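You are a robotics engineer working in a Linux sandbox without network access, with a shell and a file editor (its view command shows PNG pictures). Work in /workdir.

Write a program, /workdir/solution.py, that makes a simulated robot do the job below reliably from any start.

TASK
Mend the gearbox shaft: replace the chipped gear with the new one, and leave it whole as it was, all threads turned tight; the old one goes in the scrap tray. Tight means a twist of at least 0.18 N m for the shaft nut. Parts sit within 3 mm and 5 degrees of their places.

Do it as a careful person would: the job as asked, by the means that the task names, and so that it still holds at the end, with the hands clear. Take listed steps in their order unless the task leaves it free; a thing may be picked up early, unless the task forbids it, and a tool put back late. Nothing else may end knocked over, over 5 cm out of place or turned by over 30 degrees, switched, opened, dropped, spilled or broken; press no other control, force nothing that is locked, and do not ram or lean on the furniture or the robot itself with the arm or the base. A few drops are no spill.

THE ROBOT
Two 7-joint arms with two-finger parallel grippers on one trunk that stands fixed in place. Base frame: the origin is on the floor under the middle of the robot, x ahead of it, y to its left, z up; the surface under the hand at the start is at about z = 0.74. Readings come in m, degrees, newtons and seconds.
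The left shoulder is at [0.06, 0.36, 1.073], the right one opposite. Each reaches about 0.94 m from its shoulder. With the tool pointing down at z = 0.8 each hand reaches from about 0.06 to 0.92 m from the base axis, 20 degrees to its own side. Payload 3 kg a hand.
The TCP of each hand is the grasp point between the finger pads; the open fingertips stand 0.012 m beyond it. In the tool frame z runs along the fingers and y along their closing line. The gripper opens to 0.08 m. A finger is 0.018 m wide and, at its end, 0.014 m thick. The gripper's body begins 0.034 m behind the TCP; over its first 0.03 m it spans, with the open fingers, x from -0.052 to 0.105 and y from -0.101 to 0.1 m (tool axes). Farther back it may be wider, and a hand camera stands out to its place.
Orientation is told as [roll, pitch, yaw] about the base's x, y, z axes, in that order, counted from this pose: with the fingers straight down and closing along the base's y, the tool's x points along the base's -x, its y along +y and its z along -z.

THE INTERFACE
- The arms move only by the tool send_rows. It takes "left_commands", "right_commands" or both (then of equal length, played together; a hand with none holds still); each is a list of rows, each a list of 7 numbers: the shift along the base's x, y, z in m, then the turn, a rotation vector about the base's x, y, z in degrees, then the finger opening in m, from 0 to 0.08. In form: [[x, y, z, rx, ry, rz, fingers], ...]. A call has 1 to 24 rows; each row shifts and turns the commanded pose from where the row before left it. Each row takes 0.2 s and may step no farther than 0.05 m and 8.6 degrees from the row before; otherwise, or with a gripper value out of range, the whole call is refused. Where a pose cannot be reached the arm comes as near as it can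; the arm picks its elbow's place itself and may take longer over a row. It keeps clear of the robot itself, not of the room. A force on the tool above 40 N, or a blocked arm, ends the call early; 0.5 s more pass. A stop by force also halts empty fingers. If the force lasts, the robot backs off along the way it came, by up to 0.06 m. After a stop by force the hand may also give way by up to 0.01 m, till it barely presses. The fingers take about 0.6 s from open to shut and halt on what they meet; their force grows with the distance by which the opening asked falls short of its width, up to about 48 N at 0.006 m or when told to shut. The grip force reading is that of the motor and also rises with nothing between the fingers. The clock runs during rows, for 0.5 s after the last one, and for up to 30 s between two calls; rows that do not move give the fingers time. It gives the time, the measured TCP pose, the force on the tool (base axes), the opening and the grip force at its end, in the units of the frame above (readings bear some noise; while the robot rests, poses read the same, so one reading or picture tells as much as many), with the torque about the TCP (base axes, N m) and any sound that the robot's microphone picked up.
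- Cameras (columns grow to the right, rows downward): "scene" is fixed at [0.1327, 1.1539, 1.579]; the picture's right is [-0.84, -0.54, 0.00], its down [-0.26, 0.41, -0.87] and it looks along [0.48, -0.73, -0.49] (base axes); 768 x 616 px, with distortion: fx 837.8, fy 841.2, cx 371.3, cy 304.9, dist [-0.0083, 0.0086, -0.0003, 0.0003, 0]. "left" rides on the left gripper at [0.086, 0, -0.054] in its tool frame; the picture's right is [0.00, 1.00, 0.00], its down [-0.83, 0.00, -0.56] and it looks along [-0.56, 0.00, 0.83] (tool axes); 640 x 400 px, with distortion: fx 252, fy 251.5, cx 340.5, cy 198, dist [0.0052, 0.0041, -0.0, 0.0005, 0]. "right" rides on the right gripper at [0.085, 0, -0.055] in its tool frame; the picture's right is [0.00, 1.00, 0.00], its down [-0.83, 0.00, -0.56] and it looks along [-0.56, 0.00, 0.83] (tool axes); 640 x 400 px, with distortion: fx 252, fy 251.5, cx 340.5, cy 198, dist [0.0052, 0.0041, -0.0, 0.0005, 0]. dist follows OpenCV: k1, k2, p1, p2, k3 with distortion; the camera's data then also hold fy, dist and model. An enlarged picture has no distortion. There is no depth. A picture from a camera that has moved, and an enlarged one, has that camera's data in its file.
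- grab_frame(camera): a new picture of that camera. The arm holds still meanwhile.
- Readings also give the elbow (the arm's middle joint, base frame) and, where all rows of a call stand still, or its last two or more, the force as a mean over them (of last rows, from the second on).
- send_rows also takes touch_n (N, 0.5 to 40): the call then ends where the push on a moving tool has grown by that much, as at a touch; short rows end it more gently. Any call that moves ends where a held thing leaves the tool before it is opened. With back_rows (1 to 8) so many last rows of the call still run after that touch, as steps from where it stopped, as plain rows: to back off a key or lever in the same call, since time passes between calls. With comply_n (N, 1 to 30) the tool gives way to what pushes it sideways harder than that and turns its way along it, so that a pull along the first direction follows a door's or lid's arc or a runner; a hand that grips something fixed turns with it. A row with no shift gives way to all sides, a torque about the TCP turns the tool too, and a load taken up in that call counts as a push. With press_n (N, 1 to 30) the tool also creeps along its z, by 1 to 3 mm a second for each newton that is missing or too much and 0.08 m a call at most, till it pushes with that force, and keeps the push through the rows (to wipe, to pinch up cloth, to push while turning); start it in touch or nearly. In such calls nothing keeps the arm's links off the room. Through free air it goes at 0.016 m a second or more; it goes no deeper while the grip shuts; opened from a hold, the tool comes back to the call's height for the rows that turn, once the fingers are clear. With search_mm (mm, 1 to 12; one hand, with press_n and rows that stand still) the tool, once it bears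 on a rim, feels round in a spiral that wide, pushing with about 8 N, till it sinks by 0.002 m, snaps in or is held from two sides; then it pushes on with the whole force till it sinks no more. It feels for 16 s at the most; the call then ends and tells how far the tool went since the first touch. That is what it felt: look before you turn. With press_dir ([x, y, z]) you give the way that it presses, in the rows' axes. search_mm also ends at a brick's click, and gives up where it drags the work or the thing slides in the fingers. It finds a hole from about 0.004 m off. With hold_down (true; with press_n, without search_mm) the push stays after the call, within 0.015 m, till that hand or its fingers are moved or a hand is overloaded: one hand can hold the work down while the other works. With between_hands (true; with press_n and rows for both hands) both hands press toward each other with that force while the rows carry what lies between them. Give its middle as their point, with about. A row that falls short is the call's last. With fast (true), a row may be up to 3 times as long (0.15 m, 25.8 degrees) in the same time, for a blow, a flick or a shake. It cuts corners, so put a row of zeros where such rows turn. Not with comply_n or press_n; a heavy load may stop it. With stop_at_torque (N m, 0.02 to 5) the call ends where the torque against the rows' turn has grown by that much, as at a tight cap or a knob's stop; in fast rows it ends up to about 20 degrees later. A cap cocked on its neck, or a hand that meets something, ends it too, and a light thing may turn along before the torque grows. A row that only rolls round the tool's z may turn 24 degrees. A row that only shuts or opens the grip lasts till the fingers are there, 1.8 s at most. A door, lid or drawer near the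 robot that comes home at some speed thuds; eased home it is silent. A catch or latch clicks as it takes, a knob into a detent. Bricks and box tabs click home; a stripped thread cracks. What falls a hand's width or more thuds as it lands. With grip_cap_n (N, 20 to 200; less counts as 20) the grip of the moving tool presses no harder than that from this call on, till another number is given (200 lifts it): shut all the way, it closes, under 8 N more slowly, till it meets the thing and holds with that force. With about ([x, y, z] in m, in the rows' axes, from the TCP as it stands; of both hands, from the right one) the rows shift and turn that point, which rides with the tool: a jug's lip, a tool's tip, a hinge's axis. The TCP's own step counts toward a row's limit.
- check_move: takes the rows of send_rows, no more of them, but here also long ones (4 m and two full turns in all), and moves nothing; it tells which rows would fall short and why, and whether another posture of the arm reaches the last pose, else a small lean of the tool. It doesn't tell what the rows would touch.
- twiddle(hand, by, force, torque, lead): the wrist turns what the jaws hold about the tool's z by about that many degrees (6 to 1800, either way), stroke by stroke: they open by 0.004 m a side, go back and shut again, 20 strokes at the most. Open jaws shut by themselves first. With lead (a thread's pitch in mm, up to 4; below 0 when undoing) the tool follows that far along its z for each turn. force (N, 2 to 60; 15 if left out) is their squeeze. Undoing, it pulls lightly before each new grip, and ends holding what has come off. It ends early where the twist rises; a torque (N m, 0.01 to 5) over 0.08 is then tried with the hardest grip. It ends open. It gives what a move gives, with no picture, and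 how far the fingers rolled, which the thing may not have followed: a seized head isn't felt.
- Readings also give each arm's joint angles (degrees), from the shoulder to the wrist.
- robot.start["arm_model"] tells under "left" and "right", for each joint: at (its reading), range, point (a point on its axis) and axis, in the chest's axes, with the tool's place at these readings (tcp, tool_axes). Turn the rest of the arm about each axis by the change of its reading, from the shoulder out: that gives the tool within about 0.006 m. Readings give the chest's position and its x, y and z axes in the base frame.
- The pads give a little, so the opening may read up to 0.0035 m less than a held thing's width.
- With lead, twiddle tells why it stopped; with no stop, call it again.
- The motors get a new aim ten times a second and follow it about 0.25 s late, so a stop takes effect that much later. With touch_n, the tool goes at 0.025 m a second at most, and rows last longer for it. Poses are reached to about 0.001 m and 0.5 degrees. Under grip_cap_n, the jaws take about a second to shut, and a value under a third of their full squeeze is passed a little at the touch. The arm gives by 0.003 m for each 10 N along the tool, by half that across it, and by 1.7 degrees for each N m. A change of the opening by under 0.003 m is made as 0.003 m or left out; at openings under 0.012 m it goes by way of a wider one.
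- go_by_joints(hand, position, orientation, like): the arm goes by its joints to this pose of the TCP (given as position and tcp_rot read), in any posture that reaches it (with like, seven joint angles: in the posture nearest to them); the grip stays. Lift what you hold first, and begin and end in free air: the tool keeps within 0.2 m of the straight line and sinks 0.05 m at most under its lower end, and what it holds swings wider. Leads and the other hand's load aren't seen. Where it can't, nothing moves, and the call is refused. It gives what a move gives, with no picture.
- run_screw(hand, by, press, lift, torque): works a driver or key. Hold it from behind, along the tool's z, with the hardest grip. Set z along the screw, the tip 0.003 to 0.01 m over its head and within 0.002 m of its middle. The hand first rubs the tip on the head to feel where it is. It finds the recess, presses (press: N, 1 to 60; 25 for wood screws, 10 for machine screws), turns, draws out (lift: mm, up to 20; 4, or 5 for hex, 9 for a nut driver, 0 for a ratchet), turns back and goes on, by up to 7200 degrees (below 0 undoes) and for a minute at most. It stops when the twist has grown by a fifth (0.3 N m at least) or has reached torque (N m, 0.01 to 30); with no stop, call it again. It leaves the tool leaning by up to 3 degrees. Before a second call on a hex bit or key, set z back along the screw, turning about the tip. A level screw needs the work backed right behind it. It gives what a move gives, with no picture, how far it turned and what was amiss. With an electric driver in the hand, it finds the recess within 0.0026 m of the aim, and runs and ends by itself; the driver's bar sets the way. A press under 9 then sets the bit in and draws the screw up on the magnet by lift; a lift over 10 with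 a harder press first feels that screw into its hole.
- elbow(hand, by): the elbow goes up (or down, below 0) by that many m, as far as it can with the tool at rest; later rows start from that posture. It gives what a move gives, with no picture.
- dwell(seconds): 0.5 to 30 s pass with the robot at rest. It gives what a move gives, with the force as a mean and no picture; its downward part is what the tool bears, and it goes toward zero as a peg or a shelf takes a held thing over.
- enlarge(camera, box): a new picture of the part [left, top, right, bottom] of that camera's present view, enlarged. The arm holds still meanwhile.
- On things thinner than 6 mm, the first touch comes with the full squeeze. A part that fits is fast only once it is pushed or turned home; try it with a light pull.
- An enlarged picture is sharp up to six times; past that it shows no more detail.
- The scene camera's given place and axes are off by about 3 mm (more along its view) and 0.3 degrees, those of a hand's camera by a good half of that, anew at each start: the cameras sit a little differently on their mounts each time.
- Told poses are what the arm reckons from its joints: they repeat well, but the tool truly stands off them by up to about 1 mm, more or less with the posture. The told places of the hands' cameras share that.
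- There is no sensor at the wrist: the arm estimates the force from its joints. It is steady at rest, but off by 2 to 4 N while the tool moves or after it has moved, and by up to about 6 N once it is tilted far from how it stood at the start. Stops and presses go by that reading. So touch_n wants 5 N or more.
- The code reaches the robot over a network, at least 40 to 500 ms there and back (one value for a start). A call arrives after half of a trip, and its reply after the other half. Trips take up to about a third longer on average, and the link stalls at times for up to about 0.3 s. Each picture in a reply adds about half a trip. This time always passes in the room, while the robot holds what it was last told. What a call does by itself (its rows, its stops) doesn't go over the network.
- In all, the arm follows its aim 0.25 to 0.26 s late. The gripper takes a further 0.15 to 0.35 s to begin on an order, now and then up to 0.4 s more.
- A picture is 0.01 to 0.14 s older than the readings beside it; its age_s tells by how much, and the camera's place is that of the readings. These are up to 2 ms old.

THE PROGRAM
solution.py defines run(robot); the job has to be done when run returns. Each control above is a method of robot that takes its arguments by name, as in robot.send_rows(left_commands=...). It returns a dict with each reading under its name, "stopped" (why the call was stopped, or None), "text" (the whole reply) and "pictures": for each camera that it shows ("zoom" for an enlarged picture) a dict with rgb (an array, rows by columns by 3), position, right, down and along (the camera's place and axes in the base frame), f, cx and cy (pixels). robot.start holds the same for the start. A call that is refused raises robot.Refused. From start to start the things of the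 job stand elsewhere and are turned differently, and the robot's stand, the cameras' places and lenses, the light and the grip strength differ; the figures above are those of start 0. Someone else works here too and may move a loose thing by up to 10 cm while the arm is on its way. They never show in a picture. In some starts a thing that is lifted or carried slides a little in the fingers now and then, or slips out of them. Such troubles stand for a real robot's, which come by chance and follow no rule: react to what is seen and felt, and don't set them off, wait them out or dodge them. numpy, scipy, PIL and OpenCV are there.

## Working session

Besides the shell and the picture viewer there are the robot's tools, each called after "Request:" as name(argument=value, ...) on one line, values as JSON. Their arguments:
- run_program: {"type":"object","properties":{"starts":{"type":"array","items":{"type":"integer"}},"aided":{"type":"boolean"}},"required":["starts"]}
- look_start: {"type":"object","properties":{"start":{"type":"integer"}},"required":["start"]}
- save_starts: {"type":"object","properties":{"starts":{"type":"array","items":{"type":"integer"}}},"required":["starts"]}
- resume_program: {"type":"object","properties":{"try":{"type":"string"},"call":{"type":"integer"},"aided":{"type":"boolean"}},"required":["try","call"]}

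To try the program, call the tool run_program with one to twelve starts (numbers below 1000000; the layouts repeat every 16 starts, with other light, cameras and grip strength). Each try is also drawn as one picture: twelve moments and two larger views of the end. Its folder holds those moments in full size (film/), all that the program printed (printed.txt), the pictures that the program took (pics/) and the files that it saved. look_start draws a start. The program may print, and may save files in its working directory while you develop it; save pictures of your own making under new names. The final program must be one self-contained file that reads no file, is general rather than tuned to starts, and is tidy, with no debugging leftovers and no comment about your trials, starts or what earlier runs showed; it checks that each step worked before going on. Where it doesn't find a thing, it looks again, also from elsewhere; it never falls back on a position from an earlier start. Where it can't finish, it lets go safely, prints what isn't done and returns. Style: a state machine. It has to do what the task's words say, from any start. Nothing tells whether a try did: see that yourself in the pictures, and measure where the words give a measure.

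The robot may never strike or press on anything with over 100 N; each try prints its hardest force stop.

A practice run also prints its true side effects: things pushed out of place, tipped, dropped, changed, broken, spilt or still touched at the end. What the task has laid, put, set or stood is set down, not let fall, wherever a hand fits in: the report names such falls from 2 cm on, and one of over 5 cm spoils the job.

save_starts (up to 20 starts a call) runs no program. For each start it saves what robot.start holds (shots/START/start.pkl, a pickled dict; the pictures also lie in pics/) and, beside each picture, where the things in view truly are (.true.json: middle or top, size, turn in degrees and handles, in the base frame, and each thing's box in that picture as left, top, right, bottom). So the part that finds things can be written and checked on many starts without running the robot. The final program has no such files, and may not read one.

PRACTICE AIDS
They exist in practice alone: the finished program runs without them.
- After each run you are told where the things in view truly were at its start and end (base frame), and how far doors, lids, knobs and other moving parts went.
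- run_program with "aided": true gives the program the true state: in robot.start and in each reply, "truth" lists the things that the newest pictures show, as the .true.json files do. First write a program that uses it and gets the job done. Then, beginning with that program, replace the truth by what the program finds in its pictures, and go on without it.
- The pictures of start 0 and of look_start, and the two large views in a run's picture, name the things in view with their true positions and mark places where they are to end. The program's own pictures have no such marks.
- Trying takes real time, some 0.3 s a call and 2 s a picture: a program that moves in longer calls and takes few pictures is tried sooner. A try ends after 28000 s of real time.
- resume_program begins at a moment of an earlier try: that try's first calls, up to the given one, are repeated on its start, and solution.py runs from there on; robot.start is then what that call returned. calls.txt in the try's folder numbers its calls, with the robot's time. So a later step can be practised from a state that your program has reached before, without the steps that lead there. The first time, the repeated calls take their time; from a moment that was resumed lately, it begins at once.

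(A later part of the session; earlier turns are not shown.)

```bash
cd /workdir && wc -l src/*.py && cat src/40_job.py
```

```text
   57 src/10_base.py
   95 src/15_parts.py
   55 src/20_view.py
  105 src/22_fit.py
  129 src/24_table.py
   96 src/30_kin.py
  162 src/35_arm.py
  718 src/40_job.py
 1417 total
# ----------------------------------------------------------------------------------- the job

LEAN = 42.0             # the gripper's body passes beside the shaft at this tilt
TILTS = tuple(np.arange(0.0, 49, 3.0))
TIPPING = 52.0, -34.0, -22.0    # tilts at which a part is taken, stood on edge, and laid over
PITCH = 0.0015
BARE_SEAT = 0.069       # height of what stays on the shaft
SAFE_GAP = 0.011
SPACING = 0.105         # between parts on the table
PATIENCE = 20           # setbacks
TIGHT = 0.35            # N m, well over the 0.18 asked for, as the reading is rough


@dataclass
class Grip:
    arm: Arm
    azimuth: float
    tilt: float
    offset: np.ndarray      # from the middle of the part's top to the TCP
    merit: float = 0.0


class Job:
    """Each state is a method that does one step, checks it, and returns the name of the next state.

    survey > sight > choose, and from there, always back to choose:
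        search                          a part whose place is not known
        unscrew, pull_off, park, scrap  taking the stack apart
        fetch, drag, lay_flat           getting a part up from the table
        slide_on, press, screw          building the stack up
    A step that fails leads to recover; too many of them to give_up. All ends in finish.
    """

    def __init__(self, robot):
        self.robot = robot
        self.arms = [Arm(robot, "left"), Arm(robot, "right")]
        self.main = None        # the arm that works at the shaft
        self.parts = make_parts()
        self.nut, self.bearing, self.hub, self.small, self.spacer, self.old, self.new = self.parts
        self.ring = make_ring()
        self.part = None        # the one that the present state deals with
        self.held = None        # its Grip, while it is in a hand
        self.table = self.tray = self.shaft = self.plate = self.spline_yaw = None
        self.tight = False
        self.setbacks = 0

    def run(self):
        state = "survey"
        while state:
            try:
                state = getattr(self, state)()
            except (Setback, self.robot.Refused) as trouble:
                print(f"{state}: {trouble}")
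                self.setbacks += 1
                hopeless = self.setbacks > PATIENCE + 3 or self.main is None
                state = {"give_up": "finish", "finish": None}.get(state, "give_up" if hopeless else "recover")
        self.report()

    def report(self):
        undone = [f"the {p.name} is not in its place" for p in self.parts
                  if p is not self.old and (p.top is None or not self.seated(p))]
        undone += ["the chipped gear is not seen in the scrap tray"] * (self.old.place != "tray")
        undone += ["the nut has not been tightened"] * (not self.tight)
        print("Not done: " + "; ".join(undone) if undone else "Done")

    # ---- what is where

    def seat(self, part):
        return at_height(self.shaft, TABLE + part.seat)

    def seated(self, part):
        return part.place == "shaft" and part.top[2] - self.seat(part)[2] < 0.0028

    def stack_top(self):
        """The top of what is on the shaft under the present part."""
        tops = [p.top[2] for p in self.parts if p.place == "shaft" and p is not self.part]
        return at_height(self.shaft, max(tops + [TABLE + BARE_SEAT]))

    @property
    def work_azimuth(self):
        return self.main.facing(self.shaft)

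    @property
    def work_tilt(self):
        return 0.0 if self.part in (self.nut, self.bearing) else LEAN

    def posts(self):
        """Everything that stands in the way of the present part, as upright cylinders."""
        x, y, _ = self.shaft
        posts = [(x, y, r, TABLE + h) for r, h in ((0.008, 0.163), (0.012, 0.147), (0.03, 0.069), (0.036, 0.049))]
        a, b, c, d = 0.85 * self.plate + 0.15 * self.plate.mean(0)
        for row in np.linspace(np.linspace(a, b, 7), np.linspace(d, c, 7), 7):
            posts += [(*p[:2], 0.012, p[2]) for p in row]
        posts += [(*p.top[:2], p.width / 2, p.top[2]) for p in self.parts
                  if p is not self.part and p.place in ("shaft", "table", "tray") and not self.part.leans_on(p)]
        for a, b in zip(self.tray, np.roll(self.tray, 1, axis=0)):
            posts += [(*p[:2], 0.004, p[2]) for p in np.linspace(a, b, 12)]
        return posts + self.table.posts()

    def count_ring_apart(self):
        """From now on the synchro ring and the small gear are handled one by one."""
        self.small.pose, self.small.looks["flat"] = "flat", self.small.looks.pop("bare")
        self.parts.insert(self.parts.index(self.small), self.ring)
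        self.ring.top = self.small.top

    def use(self, arm):
        for other in self.arms:
            if other is not arm:
                other.rest()
        return arm

    def overlook(self, point):
        near = self.main and self.main.model.reach(point) < 0.87
        arm = self.use(self.main if near else min(self.arms, key=lambda a: a.model.reach(point)))
        arm.overlook(point)
        return arm

    def tiles(self, first):
        """Places from which the whole table is seen closely, beginning with the given one."""
        rest = grid((0.66, -0.6), (0.9, 0.81), 0.2, TABLE).reshape(-1, 3)
        rest = [p for p in rest if self.table.bare[norm(self.table.points - p) < 0.08].any()]
        return [at_height(first, TABLE)] + sorted(rest, key=lambda p: norm(p - first))

    def locate_tray(self, near):
        for tile in self.tiles(near):
            corners = find_tray(self.overlook(tile).frame(), tile)
            if corners is not None and norm((corners.mean(0) - tile)[:2]) > 0.04:
                corners = find_tray(self.overlook(corners.mean(0)).frame(), tile)
            if corners is not None:
                self.tray = corners
                return self.table.clear(corners)
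        raise Setback("the scrap tray is not to be seen")

    def note(self, view, seen):
        """Record a sighting of the present part."""
        self.part.top = seen.top
        self.part.yaw = hub_yaw(view, seen.top) if self.part is self.hub else seen.yaw

    def look_at_shaft(self):
        """See the height and turn of the present part, one of the upper ones on the shaft."""
        arm, part = self.use(self.main), self.part
        arm.travel(self.shaft - 0.022 * heading(self.work_azimuth), self.work_azimuth, LEAN, 0.08)
        top = at_height(self.shaft, part.top[2])
        view = arm.look(top, 0.05)
        seen = fit_outline(view, part.rims, top, 0.005, (0.0, -0.005, 0.005))
        if seen.support < 0.4:
            raise Setback(f"the {part.name} is not seen on the shaft")
        self.note(view, seen)

    def feel_shaft(self):
        """Sink the fingertips beside the shaft onto the stack; True if the present part is on it."""
        arm, part = self.use(self.main), self.part
        under = self.stack_top()[2]
        arm.travel(self.shaft - 0.004 * heading(self.work_azimuth), self.work_azimuth, LEAN,
                   0.022 if part is self.nut else 0.028)
        rise = arm.feel_down(under + 0.015 - 0.003) - 0.003
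        arm.to_height(arm.CRUISE, step=0.015)
        if rise > 0.005:
            part.place, part.top = "shaft", at_height(self.shaft, under + rise)
        return rise > 0.005

    def judge(self, view, pose, seen):
        """The pose of the present part, given a fit of its rims for that pose; None if it is something else."""
        part, is_narrow = self.part, self.part in (self.nut, self.spacer)
        if seen.support + seen.weakest < 0.6 or seen.weakest < 0.14 or is_narrow and seen.support < 0.48:
            return None
        sight = np.linspace(seen.top, view.onto(seen.top, self.stack_top()[2]), 20)
        if norm((sight - self.shaft)[:, :2]).min() < 0.03 or not self.table.is_open(seen.top):
            return None
        if part in (self.old, self.new) and is_rusty(view, seen.top) != (part is self.old):
            return None
        if part is self.small and wears_ring(view, seen.top):
            pose = "flat"
        elif RING in part.looks[pose]:
            return None
        return pose if seen.support > 0.56 or is_narrow else "leaning"

    def look_on_table(self, arm, near):
        """Look closely for the present part near that place, lying on the table or on something."""
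        part, view = self.part, arm.look(near, 0.055)
        level, doubt, finds = TABLE + part.height, 0.025 * (view.eye[2] - near[2]), []
        for pose, z in itertools.product(part.looks, (level, near[2], near[2] + doubt, near[2] - doubt)):
            seen = fit_outline(view, part.looks[pose], view.onto(near, z), 0.02)
            raised, pose = seen.top[2] - level, self.judge(view, pose, seen)
            if pose and -0.003 - doubt < raised < 0.035:
                if raised < 0.001 + doubt / 2:
                    seen.top = view.onto(seen.top, level + 0.005 * (pose == "leaning"))
                finds.append((seen.support + seen.weakest - 100 * abs(raised) - (pose == "leaning"), pose, seen))
        if finds:
            _, part.pose, seen = max(finds, key=lambda find: find[0])
            self.note(view, seen)
        return bool(finds)

    def look_round(self, tile):
        """Look for the present part within a hand's length of that place, however it lies."""
        part, arm, near = self.part, self.overlook(tile), tile + (self.part.height + 0.01) * UP
        view = arm.look(near, 0.155)
        tried = [self.stack_top()] + [p.top for p in self.parts if p is not part and p.place != "unknown"]
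        for rims in (3 * list(part.looks.values()))[:3]:
            guess = fit_outline(view, rims, near, 0.12, (-0.01, 0.0, 0.01), avoid=tried)
            tried.append(guess.top)
            if guess.support > 0.2 and self.look_on_table(arm, view.onto(guess.top, near[2])):
                return True
        corners = find_stray(view, self.table, tile, part.width, self.posts())
        if corners is None:
            return False
        near = at_height(corners.mean(0), TABLE + part.height)
        arm = self.overlook(near)
        if self.look_on_table(arm, near):
            return True
        corners = find_stray(arm.look(near, 0.08), self.table, near, part.width, self.posts())
        if corners is not None:
            across = min(np.diff(corners, axis=0), key=norm)
            part.pose = "on edge" if norm(across) < (part.width + part.height) / 2 else "leaning"
            part.top, part.yaw = at_height(corners.mean(0), TABLE + part.stature), bearing_of(across) - 90
        return corners is not None

    def look_in_hand(self):
        """Check that the part is still held, and see how it sits in the fingers now."""
        arm, part = self.held.arm, self.part
        self.check_hold()
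        view = arm.look(arm.position - self.held.offset, 0.042)
        seen = fit_outline(view, part.rims, arm.position - self.held.offset, 0.007, (0.0, 0.003, -0.003, -0.006),
                           yaw=arm.azimuth + 90 if part is self.nut else None,
                           hinge=arm.axes[:, 1] * (part in (self.nut, self.bearing)))
        if seen.support > 0.4 and abs((seen.top - arm.position) @ arm.axes[:, 1]) < 0.004:
            self.note(view, seen)
            self.held.offset = arm.position - seen.top

    def holds(self, part):
        """Whether the fingers are shut on something as wide as that part."""
        return self.held and -0.004 < self.held.arm.opening - part.width < 0.003

    def check_hold(self):
        if not self.holds(self.part):
            raise Setback(f"the {self.part.name} is not in the fingers")

    # ---- planning

    def best_grip(self, top, uses=None, phase=None, opening=None, hook=0, least=SAFE_GAP):
        """The roomiest way to have the fingers at the present part when its top is there, or None.

        uses limits it to pairs of an arm and its tilts. phase is an azimuth to keep to, and its period.
        With hook (1 or -1), that finger's tip is in the bore.
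        """
        best, posts = None, self.posts()
        for arm, tilts in uses or [(arm, TILTS) for arm in self.arms]:
            bearing = arm.model.bearing(top)
            swings = np.arange(-20.0, 121, 10)
            if phase is not None:
                swings = np.arange((arm.side * (phase[0] - bearing) + 30) % phase[1] - 30, 290, phase[1])[:3]
            swing, tilt = (a.ravel() for a in np.meshgrid(swings, tilts))
            azimuth = bearing + arm.side * swing
            offset = self.part.grip_offset(azimuth, tilt)
            if hook:
                offset = -0.002 * UP - attitude(azimuth, tilt) @ [-0.004, hook * 0.047, 0.01]
            room = arm.model.room(top + offset, azimuth, tilt, opening or self.part.gape, posts)
            merit = np.where(room > least, np.minimum(room, 0.025) - 5e-5 * abs(swing - arm.SWING), -1)
            if phase is not None and self.part is self.hub:     # its three keys go back as they were if they can
                merit += 0.03 * ((room > least) & (abs(wrap(azimuth - phase[0], 120)) < 1))
            i = merit.argmax()
            if merit[i] > (best.merit if best else -1):
                best = Grip(arm, azimuth[i], tilt[i], offset[i], merit[i])
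        return best

    def best_hook(self):
        hooks = (self.best_grip(self.part.top, opening=0.08, hook=side, least=0.005) for side in (1, -1))
        return max(filter(None, hooks), key=lambda grip: grip.merit, default=None)

    def way_out(self, grip):
        """The shift that draws the present part, hooked like that, into the open and within easy reach."""
        part, model, posts = self.part, grip.arm.model, self.posts()
        rays = circles(0.0, np.linspace(0.01, 0.07, 7), 20.0)
        ways = rays.reshape(-1, 3)
        ends, ones = at_height(part.top, TABLE) + ways, np.ones(len(ways))
        clear = model.gap(ends[:, None], part.width / 2, posts)
        room = model.room(part.top + grip.offset + ways, grip.azimuth * ones, grip.tilt * ones, 0.08, posts)
        passable = (room > 0.004) & (clear > min(0, clear[::7].max() - 0.004))
        passable = passable.reshape(rays.shape[:2]).cumprod(1).ravel()
        if not passable.any():
            raise Setback(f"the {part.name} is hemmed in")
        merit = np.minimum(clear, self.table.margin(ends) - 0.02).clip(max=0.06) - 0.3 * abs(model.reach(ends) - 0.75)
        merit += part.awry * norm(ways).clip(max=0.05)
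        if part.pose == "on edge":      # it is to tip over rather than roll
            merit -= abs(ways @ heading(part.yaw))
        return ways[(merit + passable).argmax()]

    def tray_grip(self, uses=None):
        top = at_height(self.tray.mean(0), TABLE + 0.004 + self.part.height)
        return top, self.best_grip(top, uses, opening=self.part.width + 0.006, least=0.003)

< truncated lines 302-414 >
...t(self.shaft, self.nut.top[2]))

    def regrip_nut(self, way):
        arm = self.main
        height = max(self.nut.top[2], self.seat(self.nut)[2]) + self.nut.grip_offset(0.0, 0.0)[2]
        turn_back = arm.roll(self.stroke(-way), 0.0, arm.jaws)
        arm.follow([(at_height(self.shaft, height), *rest) for _, *rest in turn_back])
        arm.move(jaws=0.0)
        self.check_hold()

    # ---- states

    def survey(self):
        """Map the table and find the shaft and the tray."""
        views = [View(picture) for picture in self.robot.start["pictures"].values()]
        for x in (0.78, 0.66):
            views += [self.overlook(np.array([x, y, TABLE])).frame() for y in (-0.15, 0.5)]
            for plate in Table(views).plates():
                arm, top = self.overlook(plate), plate + self.bearing.seat * UP
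                seen = fit_outline(arm.look(top, 0.06), [SEAL], top, 0.035)
                self.plate = find_plate(arm.frame(), seen.top)
                if seen.support > 0.4 and self.plate is not None:
                    self.shaft, self.table = seen.top, Table(views + [arm.lens])
                    self.locate_tray(np.array([x, -0.15, TABLE]))
                    self.table.clear(self.plate)
                    self.main = min(self.arms, key=lambda a: a.model.reach(self.shaft))
                    return "sight"
        raise Setback("the shaft is not to be seen")

    def sight(self):
        """See the bearing from several sides: that gives the shaft's axis and the camera's true place."""
        arm, rows, sightings = self.use(self.main), [], []
        for swing, tilt in ((180, 0.0), (90, 0.0), (0, 0.0), (0, LEAN)):
            arm.travel(self.shaft, self.work_azimuth + swing * arm.side, tilt, 0.08)
            seen = fit_outline(arm.look(self.shaft, 0.04), [SEAL], self.shaft)
            if seen.support > 0.3:
                weight = 2 if tilt else 1
                rows.append(weight * np.c_[np.eye(3), -arm.axes])
                sightings.append(weight * (seen.top - arm.axes @ arm.mount_error))
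        if len(rows) < 3:
            raise Setback("the bearing is not clearly seen")
        rows.append([[0, 0, 1, 0, 0, 0]])
        sightings.append([TABLE + self.bearing.seat])
        solution = np.linalg.lstsq(np.vstack(rows), np.concatenate(sightings), rcond=None)[0]
        self.shaft, arm.mount_error = solution[:3], solution[3:]
        for part in self.parts:
            part.top = self.table.loose_thing() if part is self.new else self.seat(part)
        return "choose"

    def choose(self):
        """Decide from where the parts are what comes next."""
        if self.setbacks > PATIENCE:
            return "give_up"
        if self.small.pose == "bare":
            self.count_ring_apart()
        for self.part in self.parts:
            if self.part.place == "unknown":
                return "search"
            if self.part.awry:
                return "lay_flat" if self.held else "fetch"
        if self.old.place not in ("tray", "lost"):
            self.part = next(p for p in self.parts if p.place in ("hand", "shaft") or p is self.old)
            if self.part.place == "shaft":
                return "unscrew" if self.part is self.nut else "pull_off"
            if self.part.place == "hand":
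                return "scrap" if self.part is self.old else "park"
            return "fetch"
        for self.part in reversed(self.parts):
            if self.part.place in ("hand", "table"):
                return "slide_on" if self.held else "fetch"
            if self.part is self.nut and not self.tight:
                return "screw"
            if self.part.place == "shaft" and not self.seated(self.part):
                return {self.bearing: "press", self.nut: "unscrew"}.get(self.part, "pull_off")
        return "finish"

    def search(self):
        """Find the present part on the shaft, on the table or in the tray."""
        part = self.part
        if norm((part.top - self.shaft)[:2]) < 0.08 and part.top[2] > TABLE + BARE_SEAT and self.feel_shaft():
            return "choose"
        if norm((part.top - self.tray.mean(0))[:2]) < 0.2:
            self.locate_tray(self.tray.mean(0))
        if any(self.look_round(tile) for tile in self.tiles(part.top)):
            inside = cv2.pointPolygonTest(np.float32(self.tray[:, :2]), part.top[:2], True) > 0.02
            part.place = "tray" if part is self.old and inside else "table"
            self.table.clear(circles(part.top, [part.width / 2])[:, 0])
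        elif not self.feel_shaft():
            print(f"the {part.name} is not to be found")
            part.place = "lost"
        return "give_up" if part.place == "lost" and part is not self.old else "choose"

    def unscrew(self):
        """Turn the nut stroke by stroke until a light pull lifts it."""
        arm, nut, self.tight = self.main, self.nut, False
        self.look_at_shaft()
        self.grasp_nut(1)
        for _ in range(20):
            angle = self.stroke(1)
            if not arm.follow(arm.roll(angle, PITCH * angle / 360, 0.0)[1:]):
                raise Setback("the nut does not turn")
            nut.top = nut.top + PITCH * angle / 360 * UP
            before = arm.position[2]
            arm.to_height(before + 0.004)
            is_off = arm.position[2] - before > 0.003 and arm.to_height(arm.CRUISE - 0.01, step=0.005, touch_n=12)
            self.check_hold()
            if is_off:
                return "choose"
            arm.let_go(0.046)
            self.regrip_nut(1)
        raise Setback("the nut does not come off")

    def pull_off(self):
        """Draw the topmost part up off the shaft."""
        arm, part = self.use(self.main), self.part
        if part is self.hub and self.spline_yaw is None:
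            self.look_at_shaft()
            self.spline_yaw = part.yaw
        azimuth, tilt = self.work_azimuth, self.work_tilt
        grip = Grip(arm, azimuth, tilt, part.grip_offset(azimuth, tilt))
        arm.travel(self.shaft + grip.offset, azimuth, tilt, part.width + 0.009 if part is self.bearing else part.gape)
        self.grasp(grip, self.seat(part) if self.seated(part) else part.top)
        if part is self.bearing:    # turning it to and fro eases its press fit
            for swing in (70, 0):
                arm.move(arm.aim + 0.011 * UP, azimuth + swing * arm.side, touch_n=33)
        for _ in range(3):
            self.check_hold()
            if arm.to_height(arm.CRUISE, step=0.005, touch_n=25):
                self.check_hold()
                return "choose"
        raise Setback(f"the {part.name} sticks on the shaft")

    def park(self):
        self.set_aside()
        return "choose"

    def scrap(self):
        """Set the chipped gear into the tray, or down where it can be taken so that it gets there."""
        top, grip = self.tray_grip([(self.held.arm, [self.held.tilt])])
        if grip:
            self.set_down(top, grip.azimuth, 0.006)
            return "search"
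        self.set_aside([self.final_hold()])
        return "choose"

    def fetch(self):
        """Pick the present part up from the table, by way of a handier place if need be."""
        part, (arm, tilt) = self.part, self.final_hold()
        for _ in range(3):
            period = 180 if not part.rims else 60 * (part is self.nut)
            flats = (part.yaw + 90, period) if period else None
            splines = (self.work_azimuth + part.yaw - self.spline_yaw, 60) if part is self.hub else flats
            direct = not part.awry and self.best_grip(part.top, [(arm, [tilt])], splines)
            grip = direct or self.best_grip(part.top, phase=flats)
            if (not grip or part.pose == "leaning") and self.best_hook():
                return "drag"
            grip = grip or self.best_grip(part.top, phase=flats, least=0.001)
            if not grip:
                raise Setback(f"the {part.name} is out of reach")
            if self.approach(grip):
                break
        if part.pose == "bare":     # its ring has to be found first
            return "choose"
        self.grasp(grip, part.top)
        if not direct and not part.awry:
            self.set_aside([(arm, tilt)])
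        return "choose"

    def approach(self, grip):
        """Hover over the present part and look at it. True if it lies as the grip was planned for."""
        arm, part, expected = self.use(grip.arm), self.part, copy.copy(self.part)
        hover = part.top + grip.offset + (0.04 + 0.02 * part.awry) * UP
        if norm(arm.aim - hover) > 0.03 or abs(arm.azimuth - grip.azimuth) > 15:
            arm.travel(hover, grip.azimuth, grip.tilt, 0.08)
        for place in hover, hover + 0.05 * UP:
            arm.move(place, grip.azimuth, grip.tilt, step=0.025)
            if not part.rims or self.look_on_table(arm, part.top):
                turned = part in (self.nut, self.hub) and abs(wrap(part.yaw - expected.yaw, 60)) > 2
                return norm(part.top - expected.top) < 0.004 and part.pose == expected.pose and not turned
        raise Setback(f"the {part.name} is not where it was")

    def drag(self):
        """Set a fingertip into the part's bore, or onto it, and draw it to where the fingers get round it."""
        part, grip = self.part, self.best_hook()
        self.approach(grip)
        arm, place, way = grip.arm, part.top + grip.offset, self.way_out(grip)
        arm.settle(at_height(place, arm.position[2]))
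        if arm.feel_down(place[2] - 0.001) > 0.002:
            arm.to_height(arm.position[2] - 0.002)
        arm.move(arm.aim + way, step=0.005, touch_n=12)
        arm.move(arm.aim - 0.05 * way)
        arm.to_height(arm.CRUISE)
        part.top = part.top + way / 2
        self.setbacks += 1
        return "search"

    def lay_flat(self):
        """Set the held part down in the open and tip it, a quarter turn at a time, onto its proper side."""
        arm, part = self.held.arm, self.part
        self.set_aside([(arm, tilt) for tilt in TIPPING], 90)
        for tilt in {"upside down": TIPPING[1:], "on edge": TIPPING[2:]}.get(part.pose, ()):
            self.grasp(Grip(arm, arm.azimuth, TIPPING[0], part.grip_offset(arm.azimuth, TIPPING[0])), part.top)
            arm.to_height(TABLE + 0.045, step=0.01)
            arm.move(at_height(part.top, arm.aim[2]), tilt=tilt)
            arm.feel_down(TABLE + (part.width / 2 - 0.003 if tilt == TIPPING[1] else 0.016))
            arm.let_go(part.gape)
            part.place, part.pose, part.top = "table", "on edge", at_height(part.top, TABLE + part.width)
            self.held = None
            arm.to_height(TABLE + 0.1, step=0.015)
        self.setbacks += 1
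        return "search"

    def slide_on(self):
        """Lower the held part over the shaft as far as it slides."""
        arm, part = self.main, self.part
        azimuth = self.work_azimuth
        self.carry(at_height(self.shaft, arm.CRUISE - self.held.offset[2]), azimuth)
        if part is self.nut:
            self.held.offset = turn(UP, self.stroke(1)) @ self.held.offset
            arm.follow(arm.roll(self.stroke(1), 0.0, 0.0))
        stand = {self.bearing: 0.0115, self.nut: 0.0105}.get(part, 0.0)
        for _ in range(4):
            arm.to_height(TABLE + 0.169 + part.height + self.held.offset[2], step=0.005)
            self.look_in_hand()
            twist = wrap(self.spline_yaw - part.yaw, 60) if part is self.hub else 0.0
            self.held.offset = turn(UP, twist) @ self.held.offset
            goal = self.seat(part) + self.held.offset + stand * UP
            arm.move(arm.aim + at_height(goal - arm.position, 0), arm.azimuth + twist)
            gap = arm.feel_down(goal[2] - 0.004) - 0.004
            self.check_hold()
            if gap < 0.002 and (part is not self.nut or arm.is_held_back(0.004 * arm.axes[:, 1])):
                break
        else:
            raise Setback(f"the {part.name} does not go onto the shaft")
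        part.top = arm.position - self.held.offset
        if part is self.nut:
            return "screw"
        arm.let_go(part.gape)
        part.place, self.held = "shaft", None
        arm.to_height(arm.CRUISE, step=0.015)
        return "choose"

    def press(self):
        """Push the bearing home with the fingertips, one on each side of the thread."""
        arm = self.main
        arm.travel(self.shaft, self.work_azimuth, 0.0, 0.022)
        arm.to_height(self.seat(self.bearing)[2] + 0.012 - 0.019, step=0.003, touch_n=33)
        arm.to_height(arm.CRUISE, step=0.015)
        self.bearing.top = self.seat(self.bearing) + 0.003 * UP
        self.look_at_shaft()
        if not self.seated(self.bearing):
            raise Setback("the bearing is not home")
        return "choose"

    def screw(self):
        """Run the nut down and turn it tight."""
        arm, nut = self.main, self.nut
        if nut.place == "shaft":
            self.look_at_shaft()
            self.grasp_nut(-1)
        arm.to_height(arm.position[2] - 0.0015)
        for _ in range(22):
            angle, idle = self.stroke(-1), arm.twist
            ran = arm.follow(arm.roll(angle, PITCH * angle / 360, 0.0)[1:], stop_at_torque=TIGHT)
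            self.check_hold()
            for _ in range(0 if ran else 6):
                if arm.twist - idle < TIGHT + 0.15:
                    arm.move(azimuth=arm.azimuth - 0.8)
            nut.top, loaded = nut.top + PITCH * angle / 360 * ran * UP, arm.twist
            arm.let_go(0.046)
            if not ran and loaded - arm.twist > TIGHT:
                break
            self.regrip_nut(-1)
        else:
            raise Setback("the nut does not come tight")
        nut.place, self.held, self.tight = "shaft", None, True
        arm.to_height(arm.CRUISE, step=0.015)
        self.look_at_shaft()
        if not self.seated(nut):
            raise Setback("the nut is tight but not down")
        return "choose"

    def recover(self):
        """Free the hand, so that the present part can be looked for and taken anew."""
        part = self.part
        if part is None:
            return "sight"
        if self.held:
            arm = self.held.arm
            part.place, part.top = "unknown", arm.position
            if "bare" in part.looks and self.holds(self.ring) and not self.holds(part):
                self.count_ring_apart()
                part = self.part = self.ring
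                self.held.offset = part.grip_offset(arm.azimuth, arm.tilt)
            if self.holds(part) and arm.to_height(arm.CRUISE, step=0.005, touch_n=12):
                self.set_aside()
                if part is self.old:
                    self.locate_tray(self.tray.mean(0))
                return "choose"
        self.free_hands()
        part.place, part.pose = "unknown", "flat"
        return "choose"

    def give_up(self):
        if self.part:
            self.free_hands()
        return "finish"

    def finish(self):
        for arm in self.arms:
            arm.rest()


def run(robot):
    Job(robot).run()
```

View /workdir/runs/038_start31006/film.png

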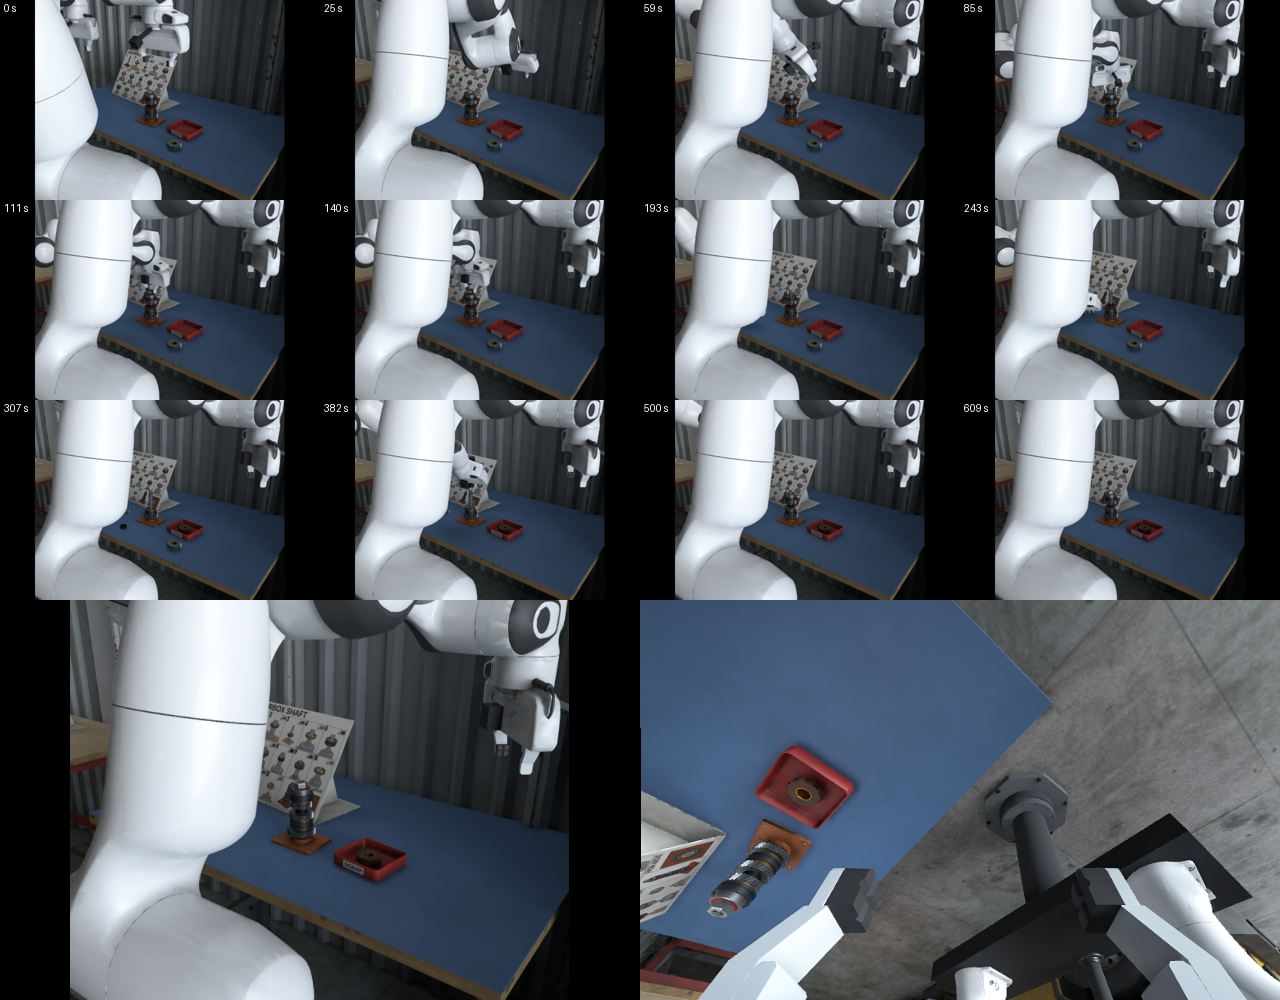

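```bash
cd /workdir && sed -n 298,418p src/40_job.py
```

```text
            raise Setback("the scrap tray is out of reach")
        return grip.arm, grip.tilt

    def free_spot(self, then, swing):
        """A place for the held part, where it can be taken up again with each arm and tilt listed in then.

        Parts that come off first go farthest, so that none is carried over another.
        """
        part, held = self.part, self.held
        spots = grid((0.5, -0.8), (1.0, 0.8), 0.015, TABLE + part.stature).reshape(-1, 3)
        spots = spots[self.table.margin(spots) > 0.06]
        others = [(p.top, SPACING) for p in self.parts if p.place == "table" or p.awry]
        for centre, distance in others + [(self.shaft, 0.15), (self.tray.mean(0), 0.145)]:
            spots = spots[norm((spots - centre)[:, :2]) > distance]
        posts = self.posts()
        for arm, tilt in [(held.arm, held.tilt), *then]:
            if len(spots):
                azimuths, tilts = arm.facing(spots, swing), np.full(len(spots), tilt)
                places = spots + part.grip_offset(azimuths, tilts)
                spots = spots[arm.model.room(places, azimuths, tilts, part.gape, posts) > SAFE_GAP + 0.004]
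        if not len(spots):
            raise Setback(f"there is no room to set the {part.name} down")
        between_arms = self.main.side * (spots - self.shaft)[:, 1] < 0
        is_gear = part in (self.old, self.new)
        unwanted = ~between_arms if is_gear else between_arms | (norm(spots - self.new.top) < 0.16)
        unwanted |= held.arm.model.reach(spots) > 0.79
        spots = spots[np.argsort(norm(spots - self.shaft) + 0.3 * unwanted)]
        for _ in range((sum(p.place == "shaft" for p in self.parts) - 1) * (self.old.place == "shaft")):
            farther = spots[norm(spots - spots[0]) > SPACING]
            spots = farther if len(farther) else spots
        return spots[0]

    # ---- handling

    def grasp(self, grip, top):
        """Sink round the present part from above and shut the fingers on it."""
        arm, part, place = grip.arm, self.part, top + grip.offset
        arm.move(at_height(place, arm.aim[2]), grip.azimuth, grip.tilt, min(arm.jaws, part.gape))
        if arm.feel_down(place[2], step=0.005) > 0.004:
            raise Setback(f"the fingers met something above the {part.name}")
        arm.settle(place)
        arm.move(jaws=0.0)
        part.place, self.held = "hand", grip
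        self.check_hold()

    def carry(self, top, azimuth):
        """Bring the held part's top to that place, keeping as low as the things on the way allow."""
        held, arm, posts = self.held, self.held.arm, self.posts()
        held.offset = turn(UP, azimuth - arm.azimuth) @ held.offset
        goal = (top + held.offset, azimuth, held.tilt, 0.0)
        way = [arm.waypoint] + arm.arc(arm.waypoint, (at_height(goal[0], arm.aim[2]), *goal[1:]), 0.025)
        levels = np.linspace(arm.CRUISE, TABLE + 0.06, 8)
        places, azimuths, tilts = (np.array(column) for column in zip(
            *((at_height(place, z), a, t) for z in levels[1:] for place, a, t, _ in way)))
        room = np.minimum(arm.model.room(places, azimuths, tilts, self.part.width, posts),
                          arm.model.gap((places - held.offset)[:, None], self.part.width / 2, posts))
        heights = levels[(room > 0.02).reshape(-1, len(way)).cumprod(0).sum(0)]
        steps = np.arange(len(way))
        heights = (heights - 0.035 * abs(steps[:, None] - steps)).max(1)
        way = [(at_height(place, z), *rest) for (place, *rest), z in zip(way, heights)]
        arrived = arm.follow(arm.arc(arm.waypoint, way[0]) + way[1:] + arm.arc(way[-1], goal, 0.02))
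        self.check_hold()
        if not arrived:
            raise Setback(f"the {self.part.name} has not got to its place")

    def set_down(self, top, azimuth, play=0.02):
        arm, part = self.held.arm, self.part
        self.carry(top + 0.035 * UP, azimuth)
        if part.rims:
            self.look_in_hand()
        goal = top + self.held.offset
        arm.settle(at_height(goal, arm.position[2]), 0.002)
        gap = arm.feel_down(goal[2] - 0.006, step=0.004) - 0.006
        self.check_hold()
        if gap > 0.006:
            self.table.block(top, 0.02)
            raise Setback(f"something is in the way under the {part.name}")
        arm.let_go(part.width + play)
        part.place, part.top, self.held = "table", top, None
        arm.to_height(arm.CRUISE)

    def set_aside(self, then=(), swing=Arm.SWING):
        spot = self.free_spot(then, swing)
        self.set_down(spot, self.held.arm.facing(spot, swing))

    def free_hands(self):
        """Lower whatever is held onto what is under it, let go, and rise."""
        if self.held and self.held.arm.opening > 0.004:
            self.held.arm.feel_down(min(self.held.arm.aim[2], TABLE + 0.014), step=0.005)
        self.held = None
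        for arm in self.arms:
            if arm.aim[2] < arm.CRUISE + 0.01:
                arm.let_go(max(self.part.gape, arm.opening + 0.01))
                arm.to_height(arm.CRUISE, step=0.01)

    def stroke(self, way):
        """The longest turn by whole flats of the nut that the wrist has room for."""
        return way * 60 * ((way * (self.main.facing(self.shaft, 135) - self.main.azimuth) + 150) // 60)

    def grasp_nut(self, way):
        """Take the nut on the shaft from above, with the wrist wound back for turning it that way."""
        arm = self.main
        azimuth = self.work_azimuth + wrap(self.nut.yaw + 90 - self.work_azimuth, 60)
        arm.travel(self.shaft, azimuth, 0.0, self.nut.gape)
        arm.follow(arm.roll(self.stroke(-way), 0.0, self.nut.gape))
        grip = Grip(arm, arm.azimuth, 0.0, self.nut.grip_offset(arm.azimuth, 0.0))
        self.grasp(grip, at_height(self.shaft, self.nut.top[2]))

    def regrip_nut(self, way):
        arm = self.main
        height = max(self.nut.top[2], self.seat(self.nut)[2]) + self.nut.grip_offset(0.0, 0.0)[2]
        turn_back = arm.roll(self.stroke(-way), 0.0, arm.jaws)
        arm.follow([(at_height(self.shaft, height), *rest) for _, *rest in turn_back])
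        arm.move(jaws=0.0)
        self.check_hold()

    # ---- states

    def survey(self):
        """Map the table and find the shaft and the tray."""
        views = [View(picture) for picture in self.robot.start["pictures"].values()]
```

```bash
cd /workdir && cat src/10_base.py src/15_parts.py src/20_view.py src/22_fit.py
```

```text
"""Replace the chipped gear on the gearbox shaft.

The nut and the parts above the chipped gear are taken off and set down on the table, the chipped
gear goes into the scrap tray, and the stack is built up again on the new gear. Job is the state
machine; the classes before it see (View, Table), plan (Kinematics) and move (Arm).
Lengths are in metres, angles in degrees, places in the base frame.
"""
import copy
import itertools
from dataclasses import dataclass

import cv2
import numpy as np
from scipy import ndimage, optimize
from scipy.spatial.transform import Rotation

TABLE = 0.74
TABLE_COLOUR = (96, 127, 158)
WORKSPACE = (0.4, -0.9), (1.1, 0.9)
UP = np.array([0.0, 0.0, 1.0])
FINGERS_DOWN = np.diag([-1.0, 1.0, -1.0])


# ---------------------------------------------------------------------------------- geometry

def norm(v):
    return np.linalg.norm(v, axis=-1)


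def wrap(angle, period=360.0):
    return (angle + period / 2) % period - period / 2


def turn(axis, angle):
    """Rotation matrix (or a stack of them) about a unit axis."""
    return Rotation.from_rotvec(np.multiply.outer(np.radians(angle), axis)).as_matrix()


def heading(azimuth):
    """Level unit vector (or a stack of them)."""
    a = np.radians(azimuth)
    return np.stack([np.cos(a), np.sin(a), np.zeros_like(a)], -1)


def bearing_of(v):
    return np.degrees(np.arctan2(v[..., 1], v[..., 0]))


def at_height(p, z):
    return np.array([p[0], p[1], z])


def attitude(azimuth, tilt):
    """Tool axes: the fingers lean from straight down toward the azimuth, the camera on top."""
    return turn(UP, azimuth) @ turn([0, 1, 0], -np.asarray(tilt)) @ turn(UP, 180) @ FINGERS_DOWN


# ------------------------------------------------------------------------------------- parts

RED, BRASS, BLUE, LIGHT, ANY = range(5)


@dataclass(frozen=True)
class Rim:
    """An edge that a part shows from above: outward across it a tone rises (1), falls (-1) or may do either."""
    radius: float
    tone: int
    sign: int
    below: float = 0.0      # under the part's top
    wall: float = 0.0       # depth of a wall of like tone under it: outer above 0, inner below 0
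    hexagon: bool = False
    teeth: int = 0
    spread: int = 0         # light and blur shift it outward (1) or inward (-1), by an unknown amount


@dataclass(eq=False)
class Part:
    name: str
    width: float            # between the jaws
    height: float
    seat: float             # of its top over the table when it is on the shaft
    tips: float             # of the fingertips over its foot when it is gripped
    looks: dict             # its rims in each of its level poses
    place: str = "shaft"    # or "hand", "table", "tray", "unknown", "lost"
    pose: str = "flat"      # or another of its looks, "leaning", "on edge"
    top: np.ndarray = None
    yaw: float = 0.0

    @property
    def rims(self):
        return self.looks.get(self.pose)

    @property
    def awry(self):
        return self.pose in ("leaning", "on edge", "upside down") and self.place != "tray"

    @property
    def stature(self):
        """The height of its top over the table in its present pose."""
        return {"on edge": self.width, "leaning": self.height + 0.005}.get(self.pose, self.height)

    @property
    def gape(self):
        return self.width + 0.02

    def leans_on(self, other):
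        return self.pose == "leaning" and norm((self.top - other.top)[:2]) < (self.width + other.width) / 3

    def grip_offset(self, azimuth, tilt):
        """From the middle of the part's top to the TCP."""
        depth = {"flat": self.height - self.tips, "on edge": self.width / 2 + 0.009}.get(self.pose, self.height - 0.002)
        lean = np.radians(tilt)
        rise = 0.012 * np.cos(lean) + 0.009 * np.sin(lean) - depth
        return np.multiply.outer(rise, UP) - 0.006 * np.sin(lean)[..., None] * heading(azimuth)


BUSH = Rim(0.0131, BRASS, -1, spread=1)
SEAL = Rim(0.02025, RED, -1)    # all that shows of the bearing under the nut
RING = Rim(0.02465, BRASS, -1, 0.0005, 0.007)


def gear_rims(radius, teeth):
    """A gear's rims with its face up and with its cone up."""
    return [(BUSH, Rim(radius, ANY, 0, below, teeth=teeth)) for below in (0.0, 0.009)]


def make_parts():
    """The parts in the order in which they come off, and the new gear. The synchro ring rides on the small gear."""
    nut = (Rim(0.0132, ANY, 0, hexagon=True), Rim(0.015, ANY, 0, 0.0012, hexagon=True),
           Rim(0.00805, ANY, 0, hexagon=True))
    seal = Rim(SEAL.radius, RED, -1, spread=1), Rim(0.0152, RED, 1, spread=-1)
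    hub = Rim(0.0257, LIGHT, -1, 0.001, -0.002), Rim(0.0126, LIGHT, 1, 0.003)
    spacer = Rim(0.016, LIGHT, 1, 0.0005, 0.013), Rim(0.0116, LIGHT, -1, 0.001, -0.012)
    (face, cone), (small_face, small_cone) = gear_rims(0.02972, 28), gear_rims(0.0262, 24)
    return [
        Part("shaft nut", 0.030, 0.013, 0.161, 0.0027, {"flat": nut}),
        Part("ball bearing", 0.047, 0.015, 0.147, 0.0045, {"flat": seal}),
        Part("synchro hub", 0.059, 0.018, 0.135, 0.003, {"flat": hub}),
        Part("small gear", 0.053, 0.0222, 0.120, 0.002,
             {"flat": (BUSH, RING), "bare": small_cone, "upside down": small_face}),
        Part("spacer", 0.032, 0.014, 0.098, 0.002, {"flat": spacer}),
        Part("chipped gear", 0.060, 0.0223, 0.0837, 0.0066, {"flat": face, "cone up": cone}),
        Part("new gear", 0.060, 0.0223, 0.0837, 0.0066, {"flat": face, "upside down": cone}, "unknown"),
    ]


def make_ring():
    """The synchro ring as a part of its own, for when it has come off its gear."""
    rims = Rim(0.0244, BRASS, -1, 0.0005, 0.007), Rim(0.0203, BRASS, 1, 0.0005, -0.007)
    return Part("synchro ring", 0.0485, 0.0075, 0.120, 0.0012, {"flat": rims}, "unknown")


# ------------------------------------------------------------------------------------ seeing

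class View:
    """A picture with its camera. The colour cast is taken out, by the table's blue unless a gain is given."""

    def __init__(self, picture, shift=0.0, gain=None):
        self.rgb = picture["rgb"].astype(np.float32)
        self.size = np.array(self.rgb.shape[1::-1])
        self.eye = np.array(picture["position"]) + shift
        self.axes = np.array([picture["right"], picture["down"], picture["along"]]).T
        self.focus = np.array([picture["f"], picture.get("fy", picture["f"])])
        self.middle = np.array([picture["cx"], picture["cy"]])
        self.bend = picture.get("dist", (0.0, 0.0))[:2]
        self.gain = self.balance() if gain is None else gain
        self.rgb *= self.gain

    def balance(self):
        rgb, seen = self.sample(grid(*WORKSPACE, 0.005, TABLE))
        rgb = rgb[seen] if seen.sum() > 100 else self.rgb.reshape(-1, 3)
        blue = tones(rgb)[:, BLUE]
        return np.float32(TABLE_COLOUR) / (1 + np.median(rgb[blue > np.percentile(blue, 90) - 0.04], axis=0))

    def project(self, points):
        local = (points - self.eye) @ self.axes
        flat = local[..., :2] / np.maximum(local[..., 2:], 1e-3)
        r2 = np.minimum((flat ** 2).sum(-1, keepdims=True), 4.0)
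        return self.middle + self.focus * flat * (1 + self.bend[0] * r2 + self.bend[1] * r2 ** 2)

    def onto(self, point, z):
        """Where the line of sight through the point has that height."""
        return self.eye + (point - self.eye) * (z - self.eye[2]) / (point[..., 2:] - self.eye[2])

    def sample(self, points):
        """Colours at a grid of points, and which of the points are in the picture."""
        pixels = self.project(points).astype(np.float32)
        seen = ((pixels >= 1) & (pixels <= self.size - 2)).all(-1)
        return cv2.remap(self.rgb, pixels, None, cv2.INTER_LINEAR, borderMode=cv2.BORDER_REPLICATE), seen

    def plan(self, points):
        """Tones at a grid of points, zero outside the picture."""
        rgb, seen = self.sample(points)
        return tones(rgb) * seen[..., None]


def circles(centre, radii, step=10.0):
    """Points of level circles; the angle runs along the first index, the radius along the second."""
    return centre + heading(np.arange(0, 360, step))[:, None] * np.array(radii)[:, None]


def grid(low, high, step, z):
    """Points of a level plane; x runs along the first index, y along the second."""
    x, y = np.meshgrid(np.arange(low[0], high[0], step), np.arange(low[1], high[1], step), indexing="ij")
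    return np.stack([x, y, np.full_like(x, z)], -1)


def tones(rgb):
    """How red, brassy, blue and light each pixel is."""
    r, g, b = np.moveaxis((rgb + 3) / (rgb.sum(-1, keepdims=True) + 9), -1, 0)
    return np.stack([r - g, g - b, b - r, 0.25 * np.log(rgb.mean(-1) + 10)], -1)


@dataclass
class Sighting:
    """Where the middle of a part's top was seen, its turn, and the share of its rims that showed."""
    top: np.ndarray
    yaw: float = 0.0
    lean: float = 0.0       # about the line between the fingers that hold it
    support: float = 0.0
    weakest: float = 0.0    # the same share for the rim that showed least


def outline(rims, top, yaw, lean, eye):
    """Points round each rim as seen from the eye, and their outward normals; lean is a rotation matrix."""
    points, normals = [], []
    for rim in rims:
        angles = np.arange(56) * 180 / (rim.teeth or 28)
        skew = wrap(angles, 60) * rim.hexagon
        radius = rim.radius / np.cos(np.radians(skew)) - 0.00277 * bool(rim.teeth) * (np.arange(56) % 2)
        normal = heading(yaw + angles - skew)
        point = heading(yaw + angles) * radius[:, None] - rim.below * UP
        wall_shows = rim.wall * ((eye - top - point) * normal).sum(-1) > 0
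        points.append(point - abs(rim.wall) * wall_shows[:, None] * UP)
        normals.append(normal)
    return top + np.array(points) @ lean.T, np.array(normals)


def match_outline(view, rims, top, span, yaws, hinge, avoid):
    """The best place for the rims within a span of the given top, at its height."""
    step = 0.0005
    inner, outer = int(span / step), int(0.05 / step)
    half = (inner + outer) * step
    plane = grid(top - half, top + half + step / 2, step, top[2])
    centres = plane[outer:-outer, outer:-outer]
    rgb, seen = view.sample(plane)
    plan = cv2.GaussianBlur(tones(rgb), (0, 0), 1.2)
    slope = np.stack(np.gradient(plan, axis=(0, 1)), -1) * seen[..., None, None]
    slope = np.concatenate([slope, np.take_along_axis(slope, norm(slope).argmax(2)[..., None, None], 2)], 2)
    slope = np.moveaxis(slope / (norm(slope)[..., None] + 0.008), 2, 0).copy()
    best = Sighting(top, support=-1.0)
    for yaw, lean in itertools.product(yaws, (0.0, -4.0, 4.0, -8.0, 8.0) if np.any(hinge) else (0.0,)):
        points, normals = outline(rims, top, yaw, turn(hinge, lean), view.eye)
        cells = np.clip(np.rint((view.onto(points, top[2]) - top)[..., :2] / step).astype(int) + outer, 0, 2 * outer)
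        score = np.zeros((2 * inner + 1, 2 * inner + 1))
        for rim, rim_cells, rim_normals in zip(rims, cells[:, ::2], normals[:, ::2]):
            for (i, j), normal in zip(rim_cells, rim_normals):
                rise = slope[rim.tone, i:i + 2 * inner + 1, j:j + 2 * inner + 1] @ np.float32(normal[:2])
                score += rise * rim.sign if rim.sign else abs(rise)
        for place in avoid:
            score[norm(centres - view.onto(place, top[2])) < 0.02] = 0
        if score.max() > best.support:
            best = Sighting(centres.reshape(-1, 3)[score.argmax()], yaw, lean, score.max())
    return best


def edge_marks(view, rims, points, normals, reach):
    """The sharpest fitting edge within reach of each point, and whether it is a distinct one."""
    offsets = np.arange(-reach - 0.0004, reach + 0.00041, 0.00005)
    marks, distinct = [], []
    for rim, point, normal in zip(rims, points, normals):
        rgb, seen = view.sample(point[:, None] + offsets[:, None] * normal[:, None])
        rise = ndimage.gaussian_filter1d(tones(rgb), 3, axis=1, order=1)[:, 8:-8]
        rise = np.dstack([rise, abs(rise).max(2)])[..., rim.tone]
        rise = rise * rim.sign if rim.sign else abs(rise)
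        marks.append(point + offsets[8 + rise.argmax(1), None] * normal)
        distinct.append((rise.max(1) > 0.003) & seen.all(1))
    return np.array(marks), np.array(distinct)


def refine_outline(view, rims, found, hinge):
    """Fit the rims closely to the edges in the picture."""
    def placed(state):
        yaw = state[3] if rims[-1].hexagon else found.yaw
        points, normals = outline(rims, state[:3], yaw, turn(hinge, state[4]), view.eye)
        return points + normals * state[5] * spread, normals

    def misses(state, marks, distinct, before):
        points, normals = placed(state)
        gaps = ((view.onto(marks, points[..., 2:]) - points) * normals).sum(-1)
        return np.r_[1000 * (gaps * distinct).ravel(), 0.03 * (state - before) / scales]

    spread, scales = np.array([[[rim.spread]] for rim in rims]), np.array([0.001, 0.001, 0.001, 1, 1, 0.0002])
    state = np.r_[found.top, found.yaw, found.lean, 0.0]
    for reach in (0.0012, 0.0008, 0.0006):
        marks, distinct = edge_marks(view, rims, *placed(state), reach)
        result = optimize.least_squares(misses, state, args=(marks, distinct, state), loss="cauchy",
                                        f_scale=250 * reach, x_scale=scales, max_nfev=30)
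        state = result.x
    shown = (distinct & (abs(result.fun[:distinct.size]).reshape(distinct.shape) < 0.3)).mean(1)
    return Sighting(state[:3], state[3], state[4], shown.mean(), shown.min())


def fit_outline(view, rims, top, span=0.01, heights=(0.0,), yaw=None, hinge=(0, 0, 0), avoid=()):
    """Find a part near the given top, at about one of the heights from it. It is level, or leans about the hinge."""
    repeats = 6 if rims[-1].hexagon else rims[-1].teeth
    yaws = np.arange(8) * 45 / repeats if repeats else [0.0]
    matches = [match_outline(view, rims, top + height * UP, span, yaws if yaw is None else [yaw], hinge, avoid)
               for height in heights]
    return max((refine_outline(view, rims, found, hinge) for found in matches), key=lambda seen: seen.support)
```

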